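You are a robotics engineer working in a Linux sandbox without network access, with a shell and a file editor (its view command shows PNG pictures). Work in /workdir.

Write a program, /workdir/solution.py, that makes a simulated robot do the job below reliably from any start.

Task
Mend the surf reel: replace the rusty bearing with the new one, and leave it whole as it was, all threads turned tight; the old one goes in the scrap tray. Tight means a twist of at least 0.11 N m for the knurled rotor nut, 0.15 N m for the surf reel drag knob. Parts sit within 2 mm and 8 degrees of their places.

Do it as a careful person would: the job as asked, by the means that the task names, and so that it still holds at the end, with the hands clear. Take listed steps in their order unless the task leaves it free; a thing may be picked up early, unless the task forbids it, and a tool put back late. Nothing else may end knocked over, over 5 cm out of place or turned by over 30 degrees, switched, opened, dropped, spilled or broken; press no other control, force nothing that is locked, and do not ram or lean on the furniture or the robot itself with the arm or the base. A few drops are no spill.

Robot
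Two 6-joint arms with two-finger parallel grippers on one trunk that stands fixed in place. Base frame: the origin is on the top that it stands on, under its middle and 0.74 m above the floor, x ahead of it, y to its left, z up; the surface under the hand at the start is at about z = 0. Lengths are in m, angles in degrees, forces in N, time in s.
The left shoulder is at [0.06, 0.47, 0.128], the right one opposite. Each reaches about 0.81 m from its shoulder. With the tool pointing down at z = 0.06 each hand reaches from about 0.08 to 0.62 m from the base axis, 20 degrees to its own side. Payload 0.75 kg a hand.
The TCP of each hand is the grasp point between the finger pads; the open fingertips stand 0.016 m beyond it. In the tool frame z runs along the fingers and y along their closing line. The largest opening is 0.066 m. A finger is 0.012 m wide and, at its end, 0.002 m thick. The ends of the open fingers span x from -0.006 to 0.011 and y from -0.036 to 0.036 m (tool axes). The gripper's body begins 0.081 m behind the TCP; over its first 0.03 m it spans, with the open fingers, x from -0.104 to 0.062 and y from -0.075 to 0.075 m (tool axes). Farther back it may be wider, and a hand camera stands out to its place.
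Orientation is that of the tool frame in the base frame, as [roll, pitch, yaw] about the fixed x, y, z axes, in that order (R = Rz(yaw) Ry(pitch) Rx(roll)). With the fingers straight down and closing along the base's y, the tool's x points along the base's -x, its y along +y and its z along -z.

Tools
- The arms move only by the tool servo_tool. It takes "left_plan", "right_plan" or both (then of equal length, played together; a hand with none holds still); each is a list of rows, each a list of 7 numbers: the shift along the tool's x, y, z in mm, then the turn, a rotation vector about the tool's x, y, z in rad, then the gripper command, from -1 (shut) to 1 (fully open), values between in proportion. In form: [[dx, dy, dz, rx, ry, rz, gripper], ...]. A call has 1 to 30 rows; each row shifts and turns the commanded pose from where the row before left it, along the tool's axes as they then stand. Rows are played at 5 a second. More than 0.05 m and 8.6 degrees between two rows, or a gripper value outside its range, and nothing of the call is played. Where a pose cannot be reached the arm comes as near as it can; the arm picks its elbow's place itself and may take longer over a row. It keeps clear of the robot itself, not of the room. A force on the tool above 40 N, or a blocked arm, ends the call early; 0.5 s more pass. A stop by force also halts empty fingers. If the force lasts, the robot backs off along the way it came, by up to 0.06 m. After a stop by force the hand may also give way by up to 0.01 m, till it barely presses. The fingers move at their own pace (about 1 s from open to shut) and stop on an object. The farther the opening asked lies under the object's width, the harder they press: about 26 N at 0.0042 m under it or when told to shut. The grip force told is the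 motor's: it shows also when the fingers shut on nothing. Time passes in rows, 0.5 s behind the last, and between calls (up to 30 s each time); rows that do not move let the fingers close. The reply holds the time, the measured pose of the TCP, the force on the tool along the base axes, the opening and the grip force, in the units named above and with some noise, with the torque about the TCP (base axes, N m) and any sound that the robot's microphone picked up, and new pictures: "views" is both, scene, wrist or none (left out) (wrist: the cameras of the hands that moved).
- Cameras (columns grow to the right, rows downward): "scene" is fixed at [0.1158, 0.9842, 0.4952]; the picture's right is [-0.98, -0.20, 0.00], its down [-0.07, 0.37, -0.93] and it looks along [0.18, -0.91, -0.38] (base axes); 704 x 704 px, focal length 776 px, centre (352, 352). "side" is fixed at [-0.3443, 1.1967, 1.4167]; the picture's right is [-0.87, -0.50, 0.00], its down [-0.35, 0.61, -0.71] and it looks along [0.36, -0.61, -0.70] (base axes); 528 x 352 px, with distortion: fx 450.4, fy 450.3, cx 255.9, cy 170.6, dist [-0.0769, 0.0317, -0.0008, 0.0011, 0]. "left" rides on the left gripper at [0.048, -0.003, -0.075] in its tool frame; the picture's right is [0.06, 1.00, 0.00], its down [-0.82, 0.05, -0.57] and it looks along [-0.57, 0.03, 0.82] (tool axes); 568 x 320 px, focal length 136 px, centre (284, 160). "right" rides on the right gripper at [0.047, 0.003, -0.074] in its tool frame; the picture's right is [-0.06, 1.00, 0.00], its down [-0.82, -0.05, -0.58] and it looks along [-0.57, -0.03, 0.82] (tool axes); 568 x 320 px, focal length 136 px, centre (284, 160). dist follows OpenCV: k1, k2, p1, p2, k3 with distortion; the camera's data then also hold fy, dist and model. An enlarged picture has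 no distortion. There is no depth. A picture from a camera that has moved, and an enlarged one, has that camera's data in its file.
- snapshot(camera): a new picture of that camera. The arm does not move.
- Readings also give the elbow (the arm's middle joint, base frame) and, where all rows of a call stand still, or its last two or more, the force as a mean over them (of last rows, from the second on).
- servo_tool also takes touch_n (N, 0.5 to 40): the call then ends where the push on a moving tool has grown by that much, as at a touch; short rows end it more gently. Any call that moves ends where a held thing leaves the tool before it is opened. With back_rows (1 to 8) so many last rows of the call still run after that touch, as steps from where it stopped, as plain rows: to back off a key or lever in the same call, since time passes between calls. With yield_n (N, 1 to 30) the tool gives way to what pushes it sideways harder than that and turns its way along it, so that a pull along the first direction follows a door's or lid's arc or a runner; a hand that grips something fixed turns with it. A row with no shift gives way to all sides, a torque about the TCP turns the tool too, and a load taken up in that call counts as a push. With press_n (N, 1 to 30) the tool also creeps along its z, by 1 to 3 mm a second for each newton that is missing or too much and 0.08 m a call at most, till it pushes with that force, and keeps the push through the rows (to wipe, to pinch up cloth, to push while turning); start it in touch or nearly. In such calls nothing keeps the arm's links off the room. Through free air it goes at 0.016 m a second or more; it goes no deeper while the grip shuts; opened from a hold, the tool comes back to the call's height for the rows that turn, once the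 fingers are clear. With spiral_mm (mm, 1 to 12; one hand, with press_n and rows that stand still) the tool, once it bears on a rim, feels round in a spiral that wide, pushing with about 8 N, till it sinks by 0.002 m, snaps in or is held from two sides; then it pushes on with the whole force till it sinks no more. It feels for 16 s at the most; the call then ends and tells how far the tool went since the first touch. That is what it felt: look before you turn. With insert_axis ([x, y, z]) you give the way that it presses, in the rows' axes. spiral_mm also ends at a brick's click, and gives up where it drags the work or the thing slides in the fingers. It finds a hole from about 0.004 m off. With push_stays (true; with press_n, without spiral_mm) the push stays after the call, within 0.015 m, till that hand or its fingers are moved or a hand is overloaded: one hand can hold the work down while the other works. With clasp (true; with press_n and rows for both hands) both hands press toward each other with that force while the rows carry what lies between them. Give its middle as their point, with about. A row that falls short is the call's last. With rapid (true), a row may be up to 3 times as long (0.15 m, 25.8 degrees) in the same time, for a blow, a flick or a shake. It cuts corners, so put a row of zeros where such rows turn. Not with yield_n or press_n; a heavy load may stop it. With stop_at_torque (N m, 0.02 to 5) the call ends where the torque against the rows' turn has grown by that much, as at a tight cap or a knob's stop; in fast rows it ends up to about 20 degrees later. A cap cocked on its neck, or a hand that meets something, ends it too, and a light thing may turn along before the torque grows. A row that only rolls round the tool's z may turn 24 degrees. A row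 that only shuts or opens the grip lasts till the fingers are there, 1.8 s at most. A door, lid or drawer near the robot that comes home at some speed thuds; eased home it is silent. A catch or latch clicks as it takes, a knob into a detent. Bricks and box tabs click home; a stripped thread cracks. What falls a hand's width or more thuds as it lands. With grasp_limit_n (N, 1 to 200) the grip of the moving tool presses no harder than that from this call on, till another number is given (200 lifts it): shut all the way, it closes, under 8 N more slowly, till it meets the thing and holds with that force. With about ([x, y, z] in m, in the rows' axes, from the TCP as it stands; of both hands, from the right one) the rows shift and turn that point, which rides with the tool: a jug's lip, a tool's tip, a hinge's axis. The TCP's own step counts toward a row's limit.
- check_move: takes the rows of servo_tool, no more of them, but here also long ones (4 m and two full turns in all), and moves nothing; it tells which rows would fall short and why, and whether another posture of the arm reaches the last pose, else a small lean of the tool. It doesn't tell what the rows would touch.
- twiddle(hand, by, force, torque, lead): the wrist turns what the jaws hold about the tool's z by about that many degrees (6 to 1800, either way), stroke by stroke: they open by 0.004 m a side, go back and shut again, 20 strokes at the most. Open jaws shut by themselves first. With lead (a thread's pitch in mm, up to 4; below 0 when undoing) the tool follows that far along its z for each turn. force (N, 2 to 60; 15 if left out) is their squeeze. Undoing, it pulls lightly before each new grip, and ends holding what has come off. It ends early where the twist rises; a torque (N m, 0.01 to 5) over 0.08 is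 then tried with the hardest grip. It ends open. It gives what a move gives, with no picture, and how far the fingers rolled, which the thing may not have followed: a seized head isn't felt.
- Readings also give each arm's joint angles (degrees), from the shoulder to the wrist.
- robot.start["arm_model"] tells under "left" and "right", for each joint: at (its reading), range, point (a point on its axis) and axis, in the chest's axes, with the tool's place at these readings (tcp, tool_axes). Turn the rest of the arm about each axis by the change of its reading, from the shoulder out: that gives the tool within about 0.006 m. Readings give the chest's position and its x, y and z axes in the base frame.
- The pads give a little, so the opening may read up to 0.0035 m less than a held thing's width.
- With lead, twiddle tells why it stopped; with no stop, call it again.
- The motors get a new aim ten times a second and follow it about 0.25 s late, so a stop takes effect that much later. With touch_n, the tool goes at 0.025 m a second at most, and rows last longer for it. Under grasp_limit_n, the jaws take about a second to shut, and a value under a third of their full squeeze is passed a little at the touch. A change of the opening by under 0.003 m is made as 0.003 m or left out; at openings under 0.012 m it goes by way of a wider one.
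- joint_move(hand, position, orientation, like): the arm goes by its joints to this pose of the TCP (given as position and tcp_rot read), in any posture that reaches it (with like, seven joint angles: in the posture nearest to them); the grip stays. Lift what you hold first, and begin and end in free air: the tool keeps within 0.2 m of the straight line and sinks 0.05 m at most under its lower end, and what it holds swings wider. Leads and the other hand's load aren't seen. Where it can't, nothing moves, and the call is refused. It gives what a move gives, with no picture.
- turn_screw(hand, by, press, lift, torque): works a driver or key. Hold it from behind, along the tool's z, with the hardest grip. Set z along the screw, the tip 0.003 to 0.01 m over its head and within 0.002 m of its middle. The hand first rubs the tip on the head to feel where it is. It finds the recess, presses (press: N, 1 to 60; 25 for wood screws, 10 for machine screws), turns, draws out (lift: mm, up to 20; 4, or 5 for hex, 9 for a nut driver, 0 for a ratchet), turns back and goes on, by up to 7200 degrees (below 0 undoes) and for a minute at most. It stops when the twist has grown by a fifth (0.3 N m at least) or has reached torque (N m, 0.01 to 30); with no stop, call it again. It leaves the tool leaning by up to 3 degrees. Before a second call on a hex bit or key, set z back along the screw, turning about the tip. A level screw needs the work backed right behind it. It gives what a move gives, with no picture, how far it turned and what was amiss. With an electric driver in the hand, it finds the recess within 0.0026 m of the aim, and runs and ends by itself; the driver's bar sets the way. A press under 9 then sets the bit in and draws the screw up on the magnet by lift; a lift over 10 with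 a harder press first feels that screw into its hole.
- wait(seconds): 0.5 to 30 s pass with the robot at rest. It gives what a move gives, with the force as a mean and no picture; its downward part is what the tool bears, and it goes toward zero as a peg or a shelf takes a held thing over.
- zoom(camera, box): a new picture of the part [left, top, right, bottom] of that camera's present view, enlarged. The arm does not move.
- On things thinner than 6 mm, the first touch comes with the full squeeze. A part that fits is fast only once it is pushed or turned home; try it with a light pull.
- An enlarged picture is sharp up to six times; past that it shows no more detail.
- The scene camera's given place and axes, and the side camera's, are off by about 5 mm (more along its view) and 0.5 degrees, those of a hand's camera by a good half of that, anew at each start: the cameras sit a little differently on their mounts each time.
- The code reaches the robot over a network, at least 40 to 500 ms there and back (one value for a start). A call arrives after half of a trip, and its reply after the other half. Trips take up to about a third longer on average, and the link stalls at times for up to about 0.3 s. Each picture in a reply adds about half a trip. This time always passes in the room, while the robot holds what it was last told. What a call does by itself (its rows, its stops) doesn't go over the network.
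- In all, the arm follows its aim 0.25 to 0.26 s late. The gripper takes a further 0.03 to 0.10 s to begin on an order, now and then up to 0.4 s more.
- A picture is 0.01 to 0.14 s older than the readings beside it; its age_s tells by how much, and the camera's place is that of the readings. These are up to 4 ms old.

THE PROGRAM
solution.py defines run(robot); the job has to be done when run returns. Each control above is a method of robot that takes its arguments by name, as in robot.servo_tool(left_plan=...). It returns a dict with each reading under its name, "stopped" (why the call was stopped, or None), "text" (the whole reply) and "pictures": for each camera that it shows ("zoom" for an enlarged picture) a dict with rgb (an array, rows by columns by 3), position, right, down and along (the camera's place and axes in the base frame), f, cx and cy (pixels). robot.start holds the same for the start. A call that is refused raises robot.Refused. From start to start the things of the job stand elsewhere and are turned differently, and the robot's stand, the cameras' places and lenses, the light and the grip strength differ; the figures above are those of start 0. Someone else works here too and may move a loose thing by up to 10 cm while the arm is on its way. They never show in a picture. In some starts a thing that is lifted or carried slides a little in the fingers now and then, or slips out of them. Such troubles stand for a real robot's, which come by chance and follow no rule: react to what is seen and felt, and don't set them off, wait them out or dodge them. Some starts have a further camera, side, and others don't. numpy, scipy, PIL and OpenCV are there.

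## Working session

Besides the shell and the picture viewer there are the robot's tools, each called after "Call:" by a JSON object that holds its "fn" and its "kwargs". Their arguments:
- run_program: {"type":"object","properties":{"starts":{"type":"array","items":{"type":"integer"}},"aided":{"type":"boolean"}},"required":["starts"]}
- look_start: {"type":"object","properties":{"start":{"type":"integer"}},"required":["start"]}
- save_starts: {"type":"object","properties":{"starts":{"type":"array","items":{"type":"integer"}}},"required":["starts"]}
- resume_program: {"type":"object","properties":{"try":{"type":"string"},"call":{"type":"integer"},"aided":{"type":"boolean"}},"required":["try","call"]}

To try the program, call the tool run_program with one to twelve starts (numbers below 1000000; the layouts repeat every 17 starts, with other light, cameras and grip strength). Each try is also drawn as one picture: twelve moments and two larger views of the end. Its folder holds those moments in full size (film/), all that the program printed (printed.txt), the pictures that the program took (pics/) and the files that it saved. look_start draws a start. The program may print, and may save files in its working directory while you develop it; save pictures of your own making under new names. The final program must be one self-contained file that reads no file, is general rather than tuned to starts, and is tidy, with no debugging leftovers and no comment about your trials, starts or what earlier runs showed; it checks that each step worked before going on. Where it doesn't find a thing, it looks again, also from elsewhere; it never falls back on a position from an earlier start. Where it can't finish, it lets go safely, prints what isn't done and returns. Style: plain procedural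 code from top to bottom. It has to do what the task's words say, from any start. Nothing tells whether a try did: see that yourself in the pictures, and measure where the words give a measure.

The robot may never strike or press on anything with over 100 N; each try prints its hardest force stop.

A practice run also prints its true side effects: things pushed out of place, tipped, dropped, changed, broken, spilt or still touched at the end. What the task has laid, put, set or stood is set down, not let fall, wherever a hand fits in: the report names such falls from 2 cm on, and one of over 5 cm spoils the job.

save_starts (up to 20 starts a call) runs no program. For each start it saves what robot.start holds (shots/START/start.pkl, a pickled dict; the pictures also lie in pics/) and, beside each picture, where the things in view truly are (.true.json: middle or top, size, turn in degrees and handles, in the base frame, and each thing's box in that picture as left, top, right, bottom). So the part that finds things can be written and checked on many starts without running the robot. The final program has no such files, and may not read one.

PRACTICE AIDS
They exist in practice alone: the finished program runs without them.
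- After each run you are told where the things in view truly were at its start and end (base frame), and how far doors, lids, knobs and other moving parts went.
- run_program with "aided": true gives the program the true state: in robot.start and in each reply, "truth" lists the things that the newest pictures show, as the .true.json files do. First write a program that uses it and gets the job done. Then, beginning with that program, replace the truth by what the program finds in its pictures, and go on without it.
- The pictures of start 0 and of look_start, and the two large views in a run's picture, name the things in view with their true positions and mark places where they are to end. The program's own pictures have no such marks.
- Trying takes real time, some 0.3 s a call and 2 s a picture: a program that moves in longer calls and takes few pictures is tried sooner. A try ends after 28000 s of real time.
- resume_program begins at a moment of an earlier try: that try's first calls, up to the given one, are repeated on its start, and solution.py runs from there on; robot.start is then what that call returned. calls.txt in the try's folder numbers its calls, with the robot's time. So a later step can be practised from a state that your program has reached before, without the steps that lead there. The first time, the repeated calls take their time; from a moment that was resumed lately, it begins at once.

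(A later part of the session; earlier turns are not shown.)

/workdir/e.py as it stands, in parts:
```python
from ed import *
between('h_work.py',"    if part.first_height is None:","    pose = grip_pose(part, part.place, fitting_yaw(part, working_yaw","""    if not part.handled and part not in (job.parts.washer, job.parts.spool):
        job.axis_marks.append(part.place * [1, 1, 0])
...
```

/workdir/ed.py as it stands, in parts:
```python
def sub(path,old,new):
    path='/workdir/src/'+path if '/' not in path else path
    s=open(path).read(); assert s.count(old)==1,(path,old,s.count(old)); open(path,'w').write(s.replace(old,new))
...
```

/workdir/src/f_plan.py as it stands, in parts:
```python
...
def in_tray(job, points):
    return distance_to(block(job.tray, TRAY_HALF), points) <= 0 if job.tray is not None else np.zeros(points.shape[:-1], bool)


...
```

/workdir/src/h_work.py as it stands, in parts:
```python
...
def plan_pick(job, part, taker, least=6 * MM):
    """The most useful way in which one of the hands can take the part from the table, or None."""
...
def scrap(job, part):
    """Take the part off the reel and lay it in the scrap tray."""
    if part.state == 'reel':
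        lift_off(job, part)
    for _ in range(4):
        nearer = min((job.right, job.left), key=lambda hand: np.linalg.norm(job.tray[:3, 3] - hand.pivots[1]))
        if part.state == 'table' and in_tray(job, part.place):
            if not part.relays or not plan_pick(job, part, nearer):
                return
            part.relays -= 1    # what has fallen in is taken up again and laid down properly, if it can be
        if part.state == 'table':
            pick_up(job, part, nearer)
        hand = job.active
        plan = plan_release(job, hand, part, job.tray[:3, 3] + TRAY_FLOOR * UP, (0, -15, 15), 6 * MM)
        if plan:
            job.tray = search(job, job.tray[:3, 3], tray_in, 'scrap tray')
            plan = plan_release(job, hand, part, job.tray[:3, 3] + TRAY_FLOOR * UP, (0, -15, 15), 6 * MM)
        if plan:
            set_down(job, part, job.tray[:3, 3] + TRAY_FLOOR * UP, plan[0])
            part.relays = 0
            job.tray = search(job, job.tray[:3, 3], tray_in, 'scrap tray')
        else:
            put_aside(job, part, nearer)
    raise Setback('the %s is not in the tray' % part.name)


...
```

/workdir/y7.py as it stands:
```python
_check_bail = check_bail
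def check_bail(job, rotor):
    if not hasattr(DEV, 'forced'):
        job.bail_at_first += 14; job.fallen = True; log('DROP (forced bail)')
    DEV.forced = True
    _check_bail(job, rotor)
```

```bash
cd /workdir && python3 - <<'E'
from ed import *
sub('h_work.py', """        if part.state == 'table' and in_tray(job, part.place):
            if not part.relays or not plan_pick(job, part, nearer):
                return
            part.relays -= 1    # what has fallen in is taken up again and laid down properly, if it can be
        if part.state == 'table':
""", """        if part.state == 'table' and in_tray(job, part.place):
            return
        if part.state == 'table':
""")
sub('h_work.py', """            part.relays = 0
""", "")
E
grep -n "relays" src/*.py; cat src/a_base.py src/b_arm.py
```

```text
src/e_parts.py:37:        yaw=None, facing=None, leaning=False, misfit=False, stray=True, handled=False, relays=3, tried=[],
"""Replace the rusty bearing of the surf reel and put the reel together again."""
import itertools
from types import SimpleNamespace

import cv2
import numpy as np
from scipy.spatial.transform import Rotation

MM = 0.001
UP = np.array([0.0, 0.0, 1.0])


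class GiveUp(Exception):
    """The job cannot be finished."""


class Setback(Exception):
    """A step went wrong and may be tried again."""


# ---------------------------------------------------------------- geometry

def frame(position=(0, 0, 0), rotation=np.eye(3)):
    pose = np.eye(4)
    pose[:3, :3], pose[:3, 3] = rotation, position
    return pose


def turned(vector):
    return cv2.Rodrigues(np.array(vector, float))[0]


def turn_of(rotation):
    return Rotation.from_matrix(rotation).as_rotvec()


def carry(pose, points):
    return np.asarray(points, float) @ pose[:3, :3].T + pose[:3, 3]


def inverse(pose):
    return frame(-pose[:3, :3].T @ pose[:3, 3], pose[:3, :3].T)


def shifted(pose, shift):
    return frame(pose[:3, 3] + shift, pose[:3, :3])


def nudged(pose, step):
    """The pose shifted by step[:3] and turned about its own origin by step[3:]."""
    return frame(pose[:3, 3] + step[:3], turned(step[3:]) @ pose[:3, :3])


def gap(start, goal):
    return np.r_[goal[:3, 3] - start[:3, 3], turn_of(goal[:3, :3] @ start[:3, :3].T)]


def yawed(degrees):
    return turned(np.radians(degrees) * UP)


def downward(yaw):
    """Fingers straight down, the hand's camera looking along the heading yaw."""
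    return yawed(yaw) @ np.diag([-1.0, 1.0, -1.0])


def heading(vector):
    return np.degrees(np.arctan2(vector[1], vector[0]))


def wrapped(degrees, period=360):
    return (degrees + period / 2) % period - period / 2


def circle(count):
    angles = np.linspace(0, 2 * np.pi, count, endpoint=False)
    return np.c_[np.cos(angles), np.sin(angles), np.zeros(count)]


# ---------------------------------------------------------------- arms

JOINTS = [0, 1, 3, 4, 5, 6]
PLAY = np.radians([0.10, 0.70, 0.32, 0.15, 0.22, 0.12])   # half the friction band of each joint
FULL_WIDTH = 66 * MM
TIP, TOUCH = 16 * MM, 17.3 * MM                           # fingertips beyond the TCP, as seen and as felt
WRIST = np.array([0, 0, -0.2])                            # in the tool's frame
ARM_LENGTH, REACH = 0.606, 0.594                          # from the shoulder to the wrist
WRIST_BEND = np.radians([15, 119])
ELBOW_ROOM = 0.03                                         # how far an elbow may stand out sideways behind its shoulder


def new_hand(robot, name):
    model, chest = robot.start['arm_model'][name], np.array(robot.start['chest position'])
    axes = np.array(model['axis'])[JOINTS]
    hand = SimpleNamespace(
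        robot=robot, name=name, grip=1.0, offsets=np.zeros(6), way=np.zeros(6), sag=np.zeros(6), located=False,
        load=None, hold=None, span=None, play=PLAY,
        zero=np.radians(model['at'])[JOINTS], limits=np.radians(model['range'])[JOINTS],
        pivots=np.array(model['point'])[JOINTS] + chest, axes=axes / np.linalg.norm(axes, axis=1)[:, None],
        tool=frame(model['tcp'] + chest, Rotation.from_matrix(np.transpose(model['tool_axes'])).as_matrix()))
    hand.sense = np.sign(hand.axes[5] @ hand.tool[:3, 2])
    note(hand, robot.start)
    hand.sent = hand.joints.copy()
    hand.first_picture = robot.start['pictures'][name]
    hand.told_mount = inverse(forward(hand, hand.joints)[0]) @ camera_pose(hand.first_picture)
    hand.mount, hand.balance = hand.told_mount, white_balance(hand.first_picture)
    return hand


def forward(hand, joints):
    """Tool pose, Jacobian and joint places at these joint angles."""
    pose, pivots, axes = np.eye(4), np.zeros((6, 3)), np.zeros((6, 3))
    for j in range(6):
        pivots[j], axes[j] = carry(pose, hand.pivots[j]), pose[:3, :3] @ hand.axes[j]
        turn = turned(hand.axes[j] * (joints[j] - hand.zero[j]))
        pose = pose @ frame(hand.pivots[j] - turn @ hand.pivots[j], turn)
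    pose = pose @ hand.tool
    return pose, np.r_[np.cross(axes, pose[:3, 3] - pivots).T, axes.T], pivots


def solve(hand, goal, joints):
    """Joint angles near the given ones that put the tool at the goal, or None."""
    for _ in range(30):
        pose, jacobian, _ = forward(hand, joints)
        miss = gap(pose, goal)
        if np.abs(miss).max() < 1e-5:
            return joints
        step = np.linalg.solve(jacobian.T @ jacobian + 1e-7 * np.eye(6), jacobian.T @ miss)
        joints = joints + step * min(1, 0.4 / np.abs(step).max())
    return None


def note(hand, reply):
    """Take over the readings of a reply."""
    read = frame(reply[hand.name + '_position'],
                 Rotation.from_euler('xyz', reply[hand.name + '_tcp_rot'], degrees=True).as_matrix())
    coarse = np.radians(reply[hand.name + '_joint angles'])[JOINTS]
    fine = solve(hand, read, coarse)
    hand.joints = fine if fine is not None and np.abs(fine - coarse).max() < 0.01 else coarse
    hand.width = reply[hand.name + '_grip_width']
    hand.reply = reply


def tool_pose(hand):
    """Where the tool truly is, as far as the pictures have told."""
    return forward(hand, hand.joints + hand.offsets)[0]


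def holding(hand):
    return hand.load is not None and abs(hand.width - hand.span) < 2.5 * MM


def play(hand, rows, **options):
    """Play rows. False if they ended at the torque asked for; any other stop ends the step that asked for them."""
    for first in range(0, len(rows), 30):
        plan = [[float(v) for v in row] for row in rows[first:first + 30]]
        try:
            note(hand, hand.robot.servo_tool(**{hand.name + '_plan': plan}, **options))
            trouble = hand.reply['stopped'] or 'short by' in hand.reply['text'] and 'the arm fell short'
        except hand.robot.Refused as refusal:
            trouble = str(refusal)
        if trouble and 'torque grew' in trouble:
            hand.sent = np.r_[hand.sent[:5], hand.joints[5]]
            return False
        if trouble:
            show('STOPPED', hand)  # DEV
            hand.sent, hand.way = hand.joints.copy(), np.zeros(6)
            if 'left the tool' in trouble:
                hand.span = np.inf
            raise Setback(trouble)
        if hand.load and not holding(hand):
            raise Setback('the %s slipped out' % hand.load.name)
    return True


def still(hand, count=1):
    return [[0] * 6 + [hand.grip]] * count


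def command(hand, aims, rest=1, wiggle=0):
    """Send the motors through these joint angles, after each twisting to and fro by the wiggle."""
    rows = []
    for aim in aims:
        step = inverse(forward(hand, hand.sent)[0]) @ forward(hand, aim)[0]
        rows.append([*step[:3, 3] / MM, *turn_of(step[:3, :3]), hand.grip])
        rows += [[0, 0, 0, 0, 0, np.radians(twist), hand.grip] for twist in (wiggle, -wiggle) if wiggle]
        hand.sent, wiggle = aim, -wiggle
    play(hand, rows + still(hand, rest))


def lead(hand, path):
    """Aims that take the joints through the path, each led by its friction band where it turns round."""
    lag, turning_point, aims = hand.sent - hand.joints, hand.joints.copy(), []
    for joints in path:
        moved = np.abs(joints - turning_point) > np.radians(0.04)
        way = np.where(moved, np.sign(joints - turning_point), hand.way)
        lag += (way - hand.way) * hand.play
        turning_point[moved], hand.way = joints[moved], way
        aims.append(joints + lag)
    return aims


def relax(hand):
    """Stop pushing on whatever the tool touches."""
    hand.way = np.zeros(6)
    command(hand, [hand.joints + hand.sag])


def roll(hand, degrees, sink=0.0, **options):
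    """Turn about the tool's own axis, clockwise from above, and advance along it."""
    count = int(abs(degrees) / 23) + 1
    goal = forward(hand, hand.sent)[0] @ frame([0, 0, sink], yawed(degrees))
    hand.sent = solve(hand, goal, hand.sent + np.radians([0, 0, 0, 0, 0, hand.sense * degrees]))
    return play(hand, [[0, 0, sink / MM / count, 0, 0, np.radians(degrees / count), hand.grip]] * count, **options)


def stretch(hand, pose):
    return np.linalg.norm(carry(pose, WRIST) - hand.pivots[1])


def at_ease(hand, pose):
    """Whether the arm takes the pose neither stretched out nor folded back, with its wrist bent down but not to the stop."""
    arm, outward = carry(pose, WRIST) - hand.pivots[1], yawed(heading(pose[:3, 3] - hand.pivots[1]))[:, 0]
    length = np.linalg.norm(arm)
    if length > REACH or arm @ outward < 0.13:
        return False
    across = yawed(heading(arm))[:, 1]
    bend = turned(np.arccos(length / ARM_LENGTH) * across)
    upper_arm, forearm = bend.T @ arm / length, bend @ arm / length
    sticks_out = upper_arm @ outward < 0 and upper_arm[1] * np.sign(hand.pivots[1, 1]) * ARM_LENGTH / 2 > ELBOW_ROOM
    return not sticks_out and np.cross(forearm, pose[:3, 2]) @ across > np.sin(WRIST_BEND[0]) and forearm @ pose[:3, 2] > np.cos(WRIST_BEND[1])


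def within_reach(hand, pose):
    """The pose, kept off the shoulder and pointed from or toward it as far as the arm needs to get there."""
    out = (pose[:3, 3] - hand.pivots[1]) * [1, 1, 0]
    place = pose[:3, 3] + out * max((0.14 + 0.34 * pose[2, 3]) / np.linalg.norm(out) - 1, 0)
    axis = -yawed(heading(out))[:, 1]
    leaned = (frame(place, turned(np.radians(lean) * axis) @ pose[:3, :3]) for lean in sorted(np.arange(-60, 80, 0.5), key=abs))
    return next((choice for choice in leaned if at_ease(hand, choice)), frame(place, pose[:3, :3]))


def line_to(hand, goal, stride):
    """Joint path that takes the tool straight to the goal."""
    start, joints = tool_pose(hand), hand.joints + hand.offsets
    way = gap(start, goal)
    end = posture_for(hand, within_reach(hand, goal))
    if end is None:
        raise Setback('the %s hand cannot reach %s' % (hand.name, goal[:3, 3].round(3)))
    turn = wrapped(heading(goal[:3, 1]) - heading(start[:3, 1]))
    turn += 360 * round((np.degrees((end - joints) @ forward(hand, joints)[1][5]) - turn) / 360)
    lean = turn_of(yawed(-turn) @ goal[:3, :3] @ start[:3, :3].T)
    count = int(np.ceil(max(np.linalg.norm(way[:3]) / stride, np.hypot(turn, np.degrees(np.linalg.norm(lean))) / 6.2, 1)))
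    poses = [start] + [within_reach(hand, frame(start[:3, 3] + share * way[:3], yawed(share * turn) @ turned(share * lean) @ start[:3, :3]))
                       for share in np.arange(1, count + 1) / count]
    path = []
    for before, after in zip(poses, poses[1:]):
        step = gap(before, after)
        pieces = int(max(np.linalg.norm(step[:3]) / 0.04, np.linalg.norm(step[3:]) / np.radians(6.4))) + 1
        for share in np.arange(1, pieces + 1) / pieces:
            joints = solve(hand, nudged(before, share * step), joints)
            if joints is None:
                raise Setback('the %s hand finds no way to %s' % (hand.name, goal[:3, 3].round(3)))
            path.append(joints - hand.offsets)
    return path


def posture_for(hand, goal):
    """The elbow-up joint angles for the goal, or None."""
    swing = heading(carry(goal, WRIST) - hand.pivots[1])
    turn = wrapped(swing - heading(goal[:3, 1]) + 90)
    return solve(hand, goal, np.radians([hand.axes[0, 2] * swing, 10, 70, 0, 100, hand.sense * turn]))


def move(hand, goal, stride=0.035, rest=1):
    command(hand, lead(hand, line_to(hand, goal, stride)), rest)


def settle(hand, goal, across=0.5 * MM, height=1.5 * MM, tilt=0.8, tries=8):
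    """Close in on a nearby goal; the sticky wrist is left alone while the tilt is good enough."""
    goal = within_reach(hand, goal)
    for attempt in range(tries + 1):
        pose, jacobian, _ = forward(hand, hand.joints + hand.offsets)
        miss = gap(pose, goal)
        askew = np.degrees(np.linalg.norm(miss[3:5])) > tilt or np.degrees(abs(miss[5])) > 1.5
        level = abs(miss[2]) < height
        if np.linalg.norm(miss[:2]) < across and level and not askew:
            hand.sag = hand.sent - hand.joints - hand.way * hand.play
            log('settled', attempt, (miss[:3] / MM).round(1), np.degrees(miss[3:]).round(1))  # DEV
            return True
        if attempt == tries:
            break
        step = np.zeros(6)
        if askew:
            step = np.linalg.solve(jacobian, miss)
        else:
            weight = np.array([1, 1, 0.15 if level else 1])
            lever = jacobian[:3, :3] * weight[:, None]
            step[:3] = np.linalg.solve(lever.T @ lever + np.diag([1e-5, 2e-3 if level else 1e-4, 1e-4]),
                                       lever.T @ (miss[:3] * weight))
        step *= min(1, np.radians(2.5) / np.abs(step).max())
        wanted, way = hand.joints + step, hand.way
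        command(hand, lead(hand, [wanted]))
        overshoot = (hand.joints - wanted) * hand.way * (hand.way * way < 0)
        hand.play = np.clip(hand.play - np.where(overshoot > 0, 0.3, 0.1) * overshoot, 0.4 * PLAY, 1.2 * PLAY)
        log('     step', np.degrees(step[:3]).round(2), np.degrees(overshoot[:3]).round(2), np.degrees(hand.play).round(2))  # DEV
    log('NOT settled', (miss[:3] / MM).round(1), np.degrees(miss[3:]).round(1))  # DEV
    return False


def slide(hand, goal, stride=1.5 * MM, push=5.0, lag=4.5 * MM, wiggle=0):
    """Go to the goal in short steps. False where something holds the tool back."""
    path = line_to(hand, goal, stride)
    aims = lead(hand, path)
    places = [forward(hand, joints)[0][:3, 3] for joints in [hand.joints] + path]
    way, behind = (places[-1] - places[0]) / np.linalg.norm(places[-1] - places[0]), 0.0
    for first in range(0, len(path), 2):
        command(hand, aims[first:first + 2], 1, wiggle)
        before, behind = behind, (places[min(first + 2, len(path))] - forward(hand, hand.joints)[0][:3, 3]) @ way
        force = -way @ hand.reply[hand.name + '_wrist_force']
        log('   slide z %.1f behind %.1f force %.1f' % (tool_pose(hand)[2, 3] / MM, behind / MM, force), (gap(goal, tool_pose(hand))[:2] / MM).round(1), np.degrees(tool_pose(hand)[:2, 2]).round(1))  # DEV
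        if behind > lag or force > push * (1 if behind - before > stride / 2 else 1.8):
            return False
    return True


def dip(hand, depth):
    """Lower the tool by the shoulder alone, so that no other joint slips and takes it aside."""
    joints = hand.joints + hand.offsets
    slide(hand, forward(hand, joints - np.eye(6)[1] * depth / forward(hand, joints)[1][2, 1])[0], 1.2 * MM)


def set_width(hand, width):
    hand.grip = float(np.clip(2 * width / FULL_WIDTH - 1, -1, 1))
    play(hand, still(hand))


def tool_yaw(hand):
    return heading(tool_pose(hand)[:3, 1]) - 90


def wrist_angle(hand):
    return hand.sense * np.degrees(hand.joints[5])
```

```bash
cd /workdir && python3 - <<'E'
from ed import *
sub('e_parts.py', " relays=3,", "")
E
./mk.sh y7.py; cat src/c_see.py src/d_stand.py
```

```text
# ---------------------------------------------------------------- pictures

RED, BLUE, GREY = np.array([1.0, 0, 0]), np.array([0, 0, 1.0]), np.ones(3) / 3
GREEN = np.array([0, 1.0, 0])
WOOD = np.array([0.245, 0, -0.34])    # log(channel / green)
TINTS = {   # least and most of log(red / green) and log(blue / green)
    'wood': ((0.12, -0.60), (0.42, -0.18)), 'grey': ((-0.2, -0.23), (0.23, 0.2)), 'blue': ((-9, 0.25), (-0.2, 9)),
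    'red': ((0.45, -0.25), (9, 9)), 'brass': ((-9, -9), (9, -0.62)), 'rust': ((0.42, -0.62), (9, -0.27))}


def camera_pose(picture):
    axes = np.c_[picture['right'], picture['down'], picture['along']]
    return frame(picture['position'], Rotation.from_matrix(axes).as_matrix())


def white_balance(picture):
    """The gains of the colour channels that give the table top its usual colour."""
    rgb = cv2.GaussianBlur(np.asarray(picture['rgb'], np.float32), (0, 0), 1.5)
    logs = np.log(rgb[tinted(rgb, 'wood')] + 8)
    return np.exp(WOOD - np.median(logs - logs[:, 1:2], 0)).astype(np.float32) if len(logs) > 2000 else np.float32(1)


def view_of(hand, picture):
    """A picture that the resting hand's camera took, with the camera's true pose."""
    tool = tool_pose(hand)
    return SimpleNamespace(
        rgb=cv2.GaussianBlur(np.asarray(picture['rgb'], np.float32), (0, 0), 0.8) * hand.balance, joints=hand.joints,
        tool=tool, pose=tool @ hand.mount, f=picture['f'], centre=np.array([picture['cx'], picture['cy']]) - 0.5)


def project(view, points, pose=None):
    local = carry(inverse(view.pose if pose is None else pose), points)
    return view.centre + view.f * local[..., :2] / np.maximum(local[..., 2:], 0.005)


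def look(hand, points=None, margin=5):
    """A new picture, enlarged round the points if there are any."""
    if points is None:
        return keep(hand, view_of(hand, hand.robot.snapshot(camera=hand.name)['pictures'][hand.name]))
    whole = hand.first_picture
    size = np.array(whole['rgb'].shape[1::-1])
    pixels = project(SimpleNamespace(pose=tool_pose(hand) @ hand.mount, f=whole['f'],
                                     centre=np.array([whole['cx'], whole['cy']])), points)
    low, high = np.clip(pixels.min(0) - margin, 0, size), np.clip(pixels.max(0) + margin, 0, size)
    half = size / 2 * np.clip(((high - low) / size).max(), 1 / 6, 1)
    middle = np.clip((low + high) / 2, half, size - half)
    box = [int(round(v)) for v in (*(middle - half), *(middle + half))]
    return keep(hand, view_of(hand, hand.robot.zoom(camera=hand.name, box=box)['pictures']['zoom']))


def colours(view, pixels):
    """Colours at the pixels, NaN outside the picture."""
    flat = np.clip(pixels, -9999, 9999).astype(np.float32).reshape(-1, 2)
    grid = np.resize(flat, (len(flat) // 1024 + 1, 1024, 2))
    found = cv2.remap(view.rgb, grid, None, cv2.INTER_LINEAR, borderValue=(np.nan,) * 3)
    return found.reshape(-1, 3)[:len(flat)].reshape(*pixels.shape[:-1], 3)


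def tinted(rgb, tint):
    logs = np.log(rgb + 8)
    shade = logs[..., ::2] - logs[..., 1:2]
    return ((shade > TINTS[tint][0]) & (shade < TINTS[tint][1])).all(-1)


def woodiness(rgb):
    return (rgb[..., 0] - rgb[..., 2]) / (rgb[..., 0] + rgb[..., 2] + 12)


def plan_view(view, middle, half, step):
    """The picture redrawn on the level plane through middle: rows along x, columns along y."""
    ticks = np.arange(-round(half / step), round(half / step) + 1) * step
    points = np.stack(np.meshgrid(ticks, ticks, [0.0], indexing='ij'), -1)[:, :, 0] + middle
    return colours(view, project(view, points)), points


def edge(points, along, rising, channel):
    """Rows of an outline: a point, the edge's direction, the side where the channel is brighter, the channel."""
    return np.hstack(np.broadcast_arrays(np.asarray(points, float), along, rising, channel))


def ring_edge(middle, radius, count, sign, channel):
    """A level circle; sign 1 where it is brighter outside."""
    outward = circle(count)
    return edge(middle + radius * outward, np.cross(UP, outward), sign * outward, channel)


def edge_pixels(view, outline, camera):
    points = outline[:, :3]
    pixels = project(view, points, camera)
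    along = project(view, points + 1e-5 * outline[:, 3:6], camera) - pixels
    normals = along[:, ::-1] * [-1, 1] / (np.linalg.norm(along, axis=1)[:, None] + 1e-12)
    rising = project(view, points + 1e-5 * outline[:, 6:9], camera) - pixels
    return pixels, normals * np.sign((rising * normals).sum(1))[:, None]


def nearest_edges(view, outline, pixels, normals, reach):
    """For each outline point, the distance along its normal to the best edge, and whether there is one."""
    steps = np.arange(-reach - 1, reach + 1.01, 0.5)
    profile = colours(view, pixels[:, None] + steps[:, None] * normals[:, None])
    profile = (profile * outline[:, None, 9:]).sum(2)
    slope, steps = np.nan_to_num(profile[:, 2:] - profile[:, :-2], nan=-999), steps[1:-1]
    best = np.clip((slope * np.exp(-0.5 * (steps / reach) ** 2)).argmax(1), 1, len(steps) - 2)
    before, peak, after = (slope[np.arange(len(best)), best + k] for k in (-1, 0, 1))
    found = (peak > 3) & (peak >= before) & (peak >= after) & (before > -999) & (after > -999)
    return steps[best] + 0.25 * np.clip((before - after) / (before - 2 * peak + after - 1e-9), -2, 2), found


def fit_outline(view, outline, camera_at, spread, reaches, start=None, slack=1.0):
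    """Fit the parameters of camera_at(parameters), the camera's pose in the outline's frame, to the edges.

    spread is how far each parameter is expected to lie from zero. Gives the parameters, which outline
    points lie on an edge, and the covariance of the parameters.
    """
    spread = np.array(spread, float)
    values = np.zeros(len(spread)) if start is None else start / spread
    for reach in reaches:
        pixels, normals = edge_pixels(view, outline, camera_at(values * spread))
        distance, found = nearest_edges(view, outline, pixels, normals, reach)
        slopes = np.transpose([((project(view, outline[:, :3], camera_at((values + step) * spread)) - pixels)
                                * normals).sum(1) / 1e-3 for step in np.eye(len(spread)) * 1e-3])
        change = np.zeros(len(spread))
        for scale in np.geomspace(reach, max(reach / 8, 0.5), 8):
            weights = found / (1 + ((distance - slopes @ change) / scale) ** 2) ** 2 / max(scale, 1) ** 2
            normal = slopes.T @ (weights[:, None] * slopes) + np.eye(len(spread))
            change = np.linalg.solve(normal, slopes.T @ (weights * distance) - values)
        values = values + change
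    return values * spread, found & (np.abs(distance - slopes @ change) < slack), np.linalg.inv(normal) * np.outer(spread, spread)


def contrast(view, outline, pixels, normals, reach):
    """How well edges stand at the pixels, for any number of leading axes."""
    sides = [(colours(view, pixels + k * reach * normals) * outline[:, 9:]).sum(-1) for k in (1, -1)]
    return np.tanh(np.nan_to_num(sides[0] - sides[1]) / 25).mean(-1)


def finger_outline(width):
    edges = []
    for side in (-1, 1):
        near = np.array([8.34 * MM, side * (width / 2 - 0.13 * MM), TIP])
        for start, way, lengths, rising in (
                (near + [0, side * 2.13 * MM, 0], [0.21, side * 0.417, -1], np.linspace(1, 14, 14), [1, 0, 0]),
                (near, [-1, 0, 0], np.linspace(1.2, 8.6, 10), [0, -side, 0]),
                (near - [9.82 * MM, 0, 0], [-0.357, side * 0.1, -1], np.linspace(1.5, 30, 14), [0, -side, 0])):
            edges.append(edge(start + np.outer(lengths * MM, way), way, rising, GREY))
    return np.vstack(edges)


def fit_mount(hand):
    """The share of the open fingers' outline that is seen, and how the camera sits on the gripper by it."""
    outline = finger_outline(hand.width)
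    view = look(hand, carry(tool_pose(hand), outline[:, :3]), 16)
    pixels, normals = edge_pixels(view, outline, hand.told_mount)
    shifts = np.array(list(itertools.product(range(-10, 11), range(-10, 11), range(-10, 11, 2)))) * MM
    scores = contrast(view, outline, project(view, outline[:, :3] - shifts[:, None], hand.told_mount), normals, 4)
    step, good, _ = fit_outline(view, outline, lambda s: nudged(hand.told_mount, s), [4 * MM] * 3 + [0.004] * 3,
                                (6, 4, 3, 3), np.r_[shifts[scores.argmax()], 0, 0, 0])
    log('mount', hand.name, (step[:3] / MM).round(1), np.degrees(step[3:]).round(2), good.mean().round(2))  # DEV
    draw(view, outline, nudged(hand.told_mount, step), good, 'mount')  # DEV
    return good.mean(), nudged(hand.told_mount, step)


# ---------------------------------------------------------------- the stand

PLATE = np.array([[-43.7, -45.1], [146.7, -45.1], [146.7, 45.1], [-43.7, 45.1]]) * MM    # the shaft stands at the origin
PLATE_TOP = 7.1 * MM
SCREWS = np.array([[x, y, 9] for x in (-34.7, 137.7) for y in (-36.1, 36.1)]) * MM
OFFSET_SPREAD, TCP_SPREAD = np.radians([2.0, 1.0, 1.0, 3.0, 3.0, 4.0]), 5 * MM


def plate_outline(eye):
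    edges = [ring_edge(screw, 4.35 * MM, 12, -1, BLUE) for screw in SCREWS]
    for start, end in zip(PLATE, np.roll(PLATE, -1, 0)):
        along = np.r_[end - start, 0] / np.linalg.norm(end - start)
        outward = np.cross(along, UP)
        start = np.r_[start, 0 if (eye[:2] - start) @ outward[:2] > 0 else PLATE_TOP]
        lengths = np.arange(3 * MM, np.linalg.norm(end - start[:2]) - 2 * MM, 4.5 * MM)
        edges.append(edge(start + np.outer(lengths, along), along, outward, RED - BLUE))
    return np.vstack(edges)


def reel_top_outline():
    return np.vstack([ring_edge(163.5 * MM * UP, 28.93 * MM, 40, -1, BLUE), ring_edge(165 * MM * UP, 23.65 * MM, 40, 1, BLUE),
                      ring_edge(167.7 * MM * UP, 16.1 * MM, 30, -1, BLUE)])


def match_plate(view, middle, yaws):
    """Pose of the plate in the plan view of a camera whose tilt is not yet known."""
    rgb, points = plan_view(view, np.r_[middle[:2], PLATE_TOP], 0.22, 2 * MM)
    wood = np.nan_to_num(np.clip((woodiness(rgb) - 0.16) / 0.06, -1, 1)).astype(np.float32)
    ticks = np.arange(-82, 83) * 2 * MM
    grid = np.stack(np.meshgrid(ticks, ticks, indexing='ij'), -1)
    best = (-np.inf, None)
    for yaw in yaws:
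        outside = (np.abs(grid @ yawed(yaw)[:2, :2] - PLATE.mean(0)) - np.ptp(PLATE, axis=0) / 2).max(-1)
        pattern = (np.clip(outside / (2 * MM), -1, 1) * (np.abs(outside) < 12 * MM)).astype(np.float32)
        scores = cv2.matchTemplate(wood, pattern, cv2.TM_CCORR) / np.abs(pattern).sum()
        row, column = np.unravel_index(scores.argmax(), scores.shape)
        if scores.max() > best[0]:
            best = scores.max(), frame(points[row + 82, column + 82] * [1, 1, 0], yawed(yaw))
    log('plate match', round(float(best[0]), 2), best[1][:2, 3], heading(best[1][:3, 0]))  # DEV
    return best[1]


def fit_stand(view, camera, tops, reaches, spread):
    """The camera's pose in the stand's frame, and whether the stand is seen well from there."""
    plate = plate_outline(camera[:3, 3])
    outline = np.vstack([plate] + tops)
    step, good, _ = fit_outline(view, outline, lambda s: nudged(camera, s), [spread] * 3 + [4 * spread] * 3, reaches)
    draw(view, outline, nudged(camera, step), good, 'stand')  # DEV
    log('stand fit', view.n, good[:48].sum(), good[48:len(plate)].sum(), good[len(plate):].sum(), (step[:3] / MM).round(1), np.degrees(step[3:]).round(2))  # DEV
    return nudged(camera, step), good[:len(plate)].sum() >= 45 and good[len(plate):].sum() >= 40 * len(tops)


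def stand_box(stand, top):
    return carry(stand, np.r_[np.c_[PLATE, np.zeros(4)], top * UP + 0.03 * circle(8)])


def first_sight(hand, rough, yaws, tops):
    """A view of the stand and the camera's pose in the stand's frame, from a rough place alone."""
    view = look(hand, stand_box(rough, 0.165), 22)
    camera = inverse(match_plate(view, rough[:3, 3], yaws)) @ view.pose
    for reaches in ((10, 8, 6, 4, 3, 3), (6, 4, 3, 3), (6, 4, 3, 3)):
        camera, seen = fit_stand(view, camera, [], reaches, 40 * MM)
    if seen and tops:
        camera, seen = fit_stand(view, camera, tops, (8, 6, 4, 3, 3), 20 * MM)
    return view, camera if seen else None


def place_stand(hand, view, camera):
    """The stand's pose in the base frame that explains the view with the least errors of the readings."""
    read = forward(hand, view.joints)[0]
    seen = read @ hand.mount @ inverse(camera)
    values = np.r_[np.zeros(6), seen[:2, 3], np.radians(heading(seen[:3, 0]))]
    for _ in range(4):
        stand = frame([*values[6:8], 0], turned(values[8] * UP))
        wanted = stand @ camera @ inverse(hand.mount)
        pose, jacobian, _ = forward(hand, view.joints + values[:6])
        slide = np.c_[np.eye(6)[:, :2], np.r_[np.cross(UP, wanted[:3, 3] - stand[:3, 3]), UP]]
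        weight = 1 / np.array([2 * MM] * 3 + [0.002] * 3)
        rows = np.r_[np.c_[jacobian, -slide] * weight[:, None], np.eye(9)[:6] / OFFSET_SPREAD[:, None],
                     np.c_[jacobian[:3], np.zeros((3, 3))] / TCP_SPREAD]
        misses = np.r_[gap(pose, wanted) * weight, -values[:6] / OFFSET_SPREAD, gap(pose, read)[:3] / TCP_SPREAD]
        values += np.linalg.lstsq(rows, misses, rcond=None)[0]
    return frame([*values[6:8], 0], turned(values[8] * UP))


def adopt(hand, view, camera, doubt):
    """Correct the hand's joint offsets so that the view's camera has this pose in the base frame, within the doubt."""
    wanted, weight = camera @ inverse(hand.mount), 1 / (doubt * np.array([1, 1, 1, 4, 4, 4]))
    for _ in range(6):
        pose, jacobian, _ = forward(hand, view.joints + hand.offsets)
        rows = np.r_[jacobian * weight[:, None], np.diag(1 / OFFSET_SPREAD)]
        misses = np.r_[gap(pose, wanted) * weight, -hand.offsets / OFFSET_SPREAD]
        hand.offsets = hand.offsets + np.linalg.lstsq(rows, misses, rcond=None)[0]
    hand.located = True
    log('adopt', hand.name, np.degrees(hand.offsets).round(2), (gap(pose, wanted)[:3] / MM).round(1), np.degrees(gap(pose, wanted)[3:]).round(2))  # DEV


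def locate(hand, stand):
    """Correct the hand's pose by a close look at the whole reel on its stand."""
    view, tops = look(hand, stand_box(stand, 0.165)), reel_top_outline()
    camera = inverse(stand) @ view.pose
    shifts = grid_round(np.zeros(3), 9 * MM, 1 * MM, np.arange(-4, 5, 2) * MM)
    scores = contrast(view, tops, project(view, tops[:, :3] - shifts[:, None], camera), edge_pixels(view, tops, camera)[1], 3)
    camera, seen = fit_stand(view, shifted(camera, shifts[scores.argmax()]), [tops], (12, 8, 5, 3, 3), 10 * MM)
    if not seen:
        raise Setback('the stand is not where it seemed to be')
    adopt(hand, view, stand @ camera, 0.1 * MM)
```

Call:
{"fn": "run_program", "kwargs": {"starts": [129,130,131,132], "aided": true}}

```text
start 129: the program ran to its end; ended at 2061 s after 1460 calls; force stops 0; side effects: none; picture: runs/056_start129/film.png
truly, at the start (base frame, m): new bearing middle [0.177, -0.246, 0.005], turned 150.0 degrees; reel rotor middle [0.175, -0.08, 0.114], turned -90.0 degrees; surf reel spool middle [0.19, -0.08, 0.141], turned -90.0 degrees; surf reel drag knob middle [0.19, -0.08, 0.169], turned -90.0 degrees; scrap top [0.19, 0.11, 0.004], turned -90.0 degrees; leaflet middle [0.38, 0.29, 0.133], turned -100.0 degrees; yellow ferrule cap middle [0.245, 0.66, 0.009], turned 90.0 degrees; winding check middle [0.145, 0.66, 0.005], turned -90.0 degrees; tapered fore grip middle [0.275, 0.73, 0.017], turned -90.0 degrees; red lock nut middle [0.145, 0.73, 0.007], turned 90.0 degrees; reel seat middle [0.275, 0.8, 0.037], turned -90.0 degrees
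truly, at the end (base frame, m): new bearing middle [0.19, -0.08, 0.086], turned -89.0 degrees; reel rotor middle [0.176, -0.083, 0.114], turned -77.0 degrees; surf reel spool middle [0.19, -0.08, 0.141], turned 171.0 degrees; surf reel drag knob middle [0.19, -0.08, 0.169], turned 113.0 degrees; rusty bearing middle [0.186, 0.112, 0.009], turned 10.0 degrees; scrap top [0.19, 0.11, 0.004], turned -90.0 degrees; leaflet middle [0.38, 0.29, 0.133], turned -100.0 degrees; yellow ferrule cap middle [0.245, 0.66, 0.009], turned 90.0 degrees; winding check middle [0.145, 0.66, 0.005], turned -90.0 degrees; tapered fore grip middle [0.275, 0.73, 0.017], turned -90.0 degrees
Trying again: the rotor is not where it was
Trying again: the rotor nut slipped out
Trying again: the drag knob slipped out
The reel is mended.

start 130: the program ran to its end; ended at 2028 s after 1605 calls; force stops 0; side effects: none; picture: runs/056_start130/film.png
truly, at the start (base frame, m): new bearing middle [0.225, -0.113, 0.005], turned 90.0 degrees; reel rotor middle [0.275, -0.03, 0.114], turned -90.0 degrees; surf reel spool middle [0.29, -0.03, 0.141], turned -90.0 degrees; surf reel drag knob middle [0.29, -0.03, 0.169], turned -90.0 degrees; scrap top [0.29, 0.16, 0.004], turned -90.0 degrees; scrap tray middle [0.29, 0.16, 0.012], turned -90.0 degrees; leaflet middle [0.458, 0.364, 0.133], turned -92.0 degrees
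truly, at the end (base frame, m): new bearing middle [0.29, -0.029, 0.086], turned 46.0 degrees; reel rotor middle [0.276, -0.033, 0.114], turned -77.0 degrees; surf reel spool middle [0.29, -0.031, 0.141], turned -67.0 degrees; surf reel drag knob middle [0.29, -0.03, 0.169], turned 11.0 degrees; rusty bearing middle [0.296, 0.158, 0.009], turned -171.0 degrees; scrap top [0.29, 0.16, 0.004], turned -90.0 degrees; leaflet middle [0.458, 0.364, 0.133], turned -92.0 degrees; yellow ferrule cap middle [0.345, 0.71, 0.009], turned 90.0 degrees; scrap tray middle [0.29, 0.16, 0.012], turned -90.0 degrees
Trying again: the rotor nut slipped out
The reel is mended.

start 131: the program ran to its end; ended at 2390 s after 1531 calls; force stops 0; side effects: none; picture: runs/056_start131/film.png
truly, at the start (base frame, m): new bearing middle [0.192, -0.004, 0.005], turned 3.0 degrees; reel rotor middle [0.225, -0.08, 0.114], turned -90.0 degrees; surf reel spool middle [0.24, -0.08, 0.141], turned -90.0 degrees; surf reel drag knob middle [0.24, -0.08, 0.169], turned -90.0 degrees; scrap top [0.24, 0.11, 0.004], turned -90.0 degrees; scrap tray middle [0.24, 0.11, 0.012], turned -90.0 degrees; leaflet middle [0.496, 0.272, 0.133], turned -100.0 degrees
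truly, at the end (base frame, m): new bearing middle [0.24, -0.08, 0.086], turned 3.0 degrees; reel rotor middle [0.226, -0.084, 0.114], turned -75.0 degrees; surf reel spool middle [0.239, -0.08, 0.141], turned 143.0 degrees; surf reel drag knob middle [0.24, -0.08, 0.169], turned 91.0 degrees; rusty bearing middle [0.24, 0.109, 0.009], turned 17.0 degrees; scrap top [0.24, 0.111, 0.004], turned -90.0 degrees; leaflet middle [0.496, 0.272, 0.133], turned -100.0 degrees; yellow ferrule cap middle [0.295, 0.66, 0.009], turned 90.0 degrees; winding check middle [0.195, 0.66, 0.005], turned -90.0 degrees; tapered fore grip middle [0.325, 0.73, 0.017], turned -90.0 degrees
Trying again: the shim washer is not where it was
The reel is mended.

start 132: the program ran to its end; ended at 2515 s after 1557 calls; force stops 0; side effects: none; picture: runs/056_start132/film.png
truly, at the start (base frame, m): new bearing middle [0.235, 0.0, 0.005], turned -27.0 degrees; reel rotor middle [0.225, -0.08, 0.114], turned -90.0 degrees; surf reel spool middle [0.24, -0.08, 0.141], turned -90.0 degrees; surf reel drag knob middle [0.24, -0.08, 0.169], turned -90.0 degrees; scrap top [0.24, 0.11, 0.004], turned -90.0 degrees; yellow ferrule cap middle [0.295, 0.66, 0.009], turned 90.0 degrees; winding check middle [0.195, 0.66, 0.005], turned -90.0 degrees; leaflet middle [0.492, 0.064, 0.133], turned -83.0 degrees; tapered fore grip middle [0.325, 0.73, 0.017], turned -90.0 degrees; scrap tray middle [0.24, 0.11, 0.012], turned -90.0 degrees; red lock nut middle [0.195, 0.73, 0.007], turned 90.0 degrees; reel seat middle [0.325, 0.8, 0.037], turned -90.0 degrees
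truly, at the end (base frame, m): new bearing middle [0.24, -0.08, 0.086], turned -25.0 degrees; reel rotor middle [0.226, -0.084, 0.114], turned -75.0 degrees; surf reel spool middle [0.24, -0.079, 0.141], turned 164.0 degrees; surf reel drag knob middle [0.24, -0.08, 0.169], turned 110.0 degrees; rusty bearing middle [0.243, 0.114, 0.009], turned 18.0 degrees; scrap top [0.239, 0.115, 0.004], turned -90.0 degrees; yellow ferrule cap middle [0.295, 0.66, 0.009], turned 90.0 degrees; winding check middle [0.195, 0.66, 0.005], turned -90.0 degrees; tapered fore grip middle [0.325, 0.73, 0.017], turned -90.0 degrees
Trying again: the rotor nut slipped out
Trying again: stopped in row 2 (right hand): the held thing left the tool; the commanded pose is now the measured one
The reel is mended.
```

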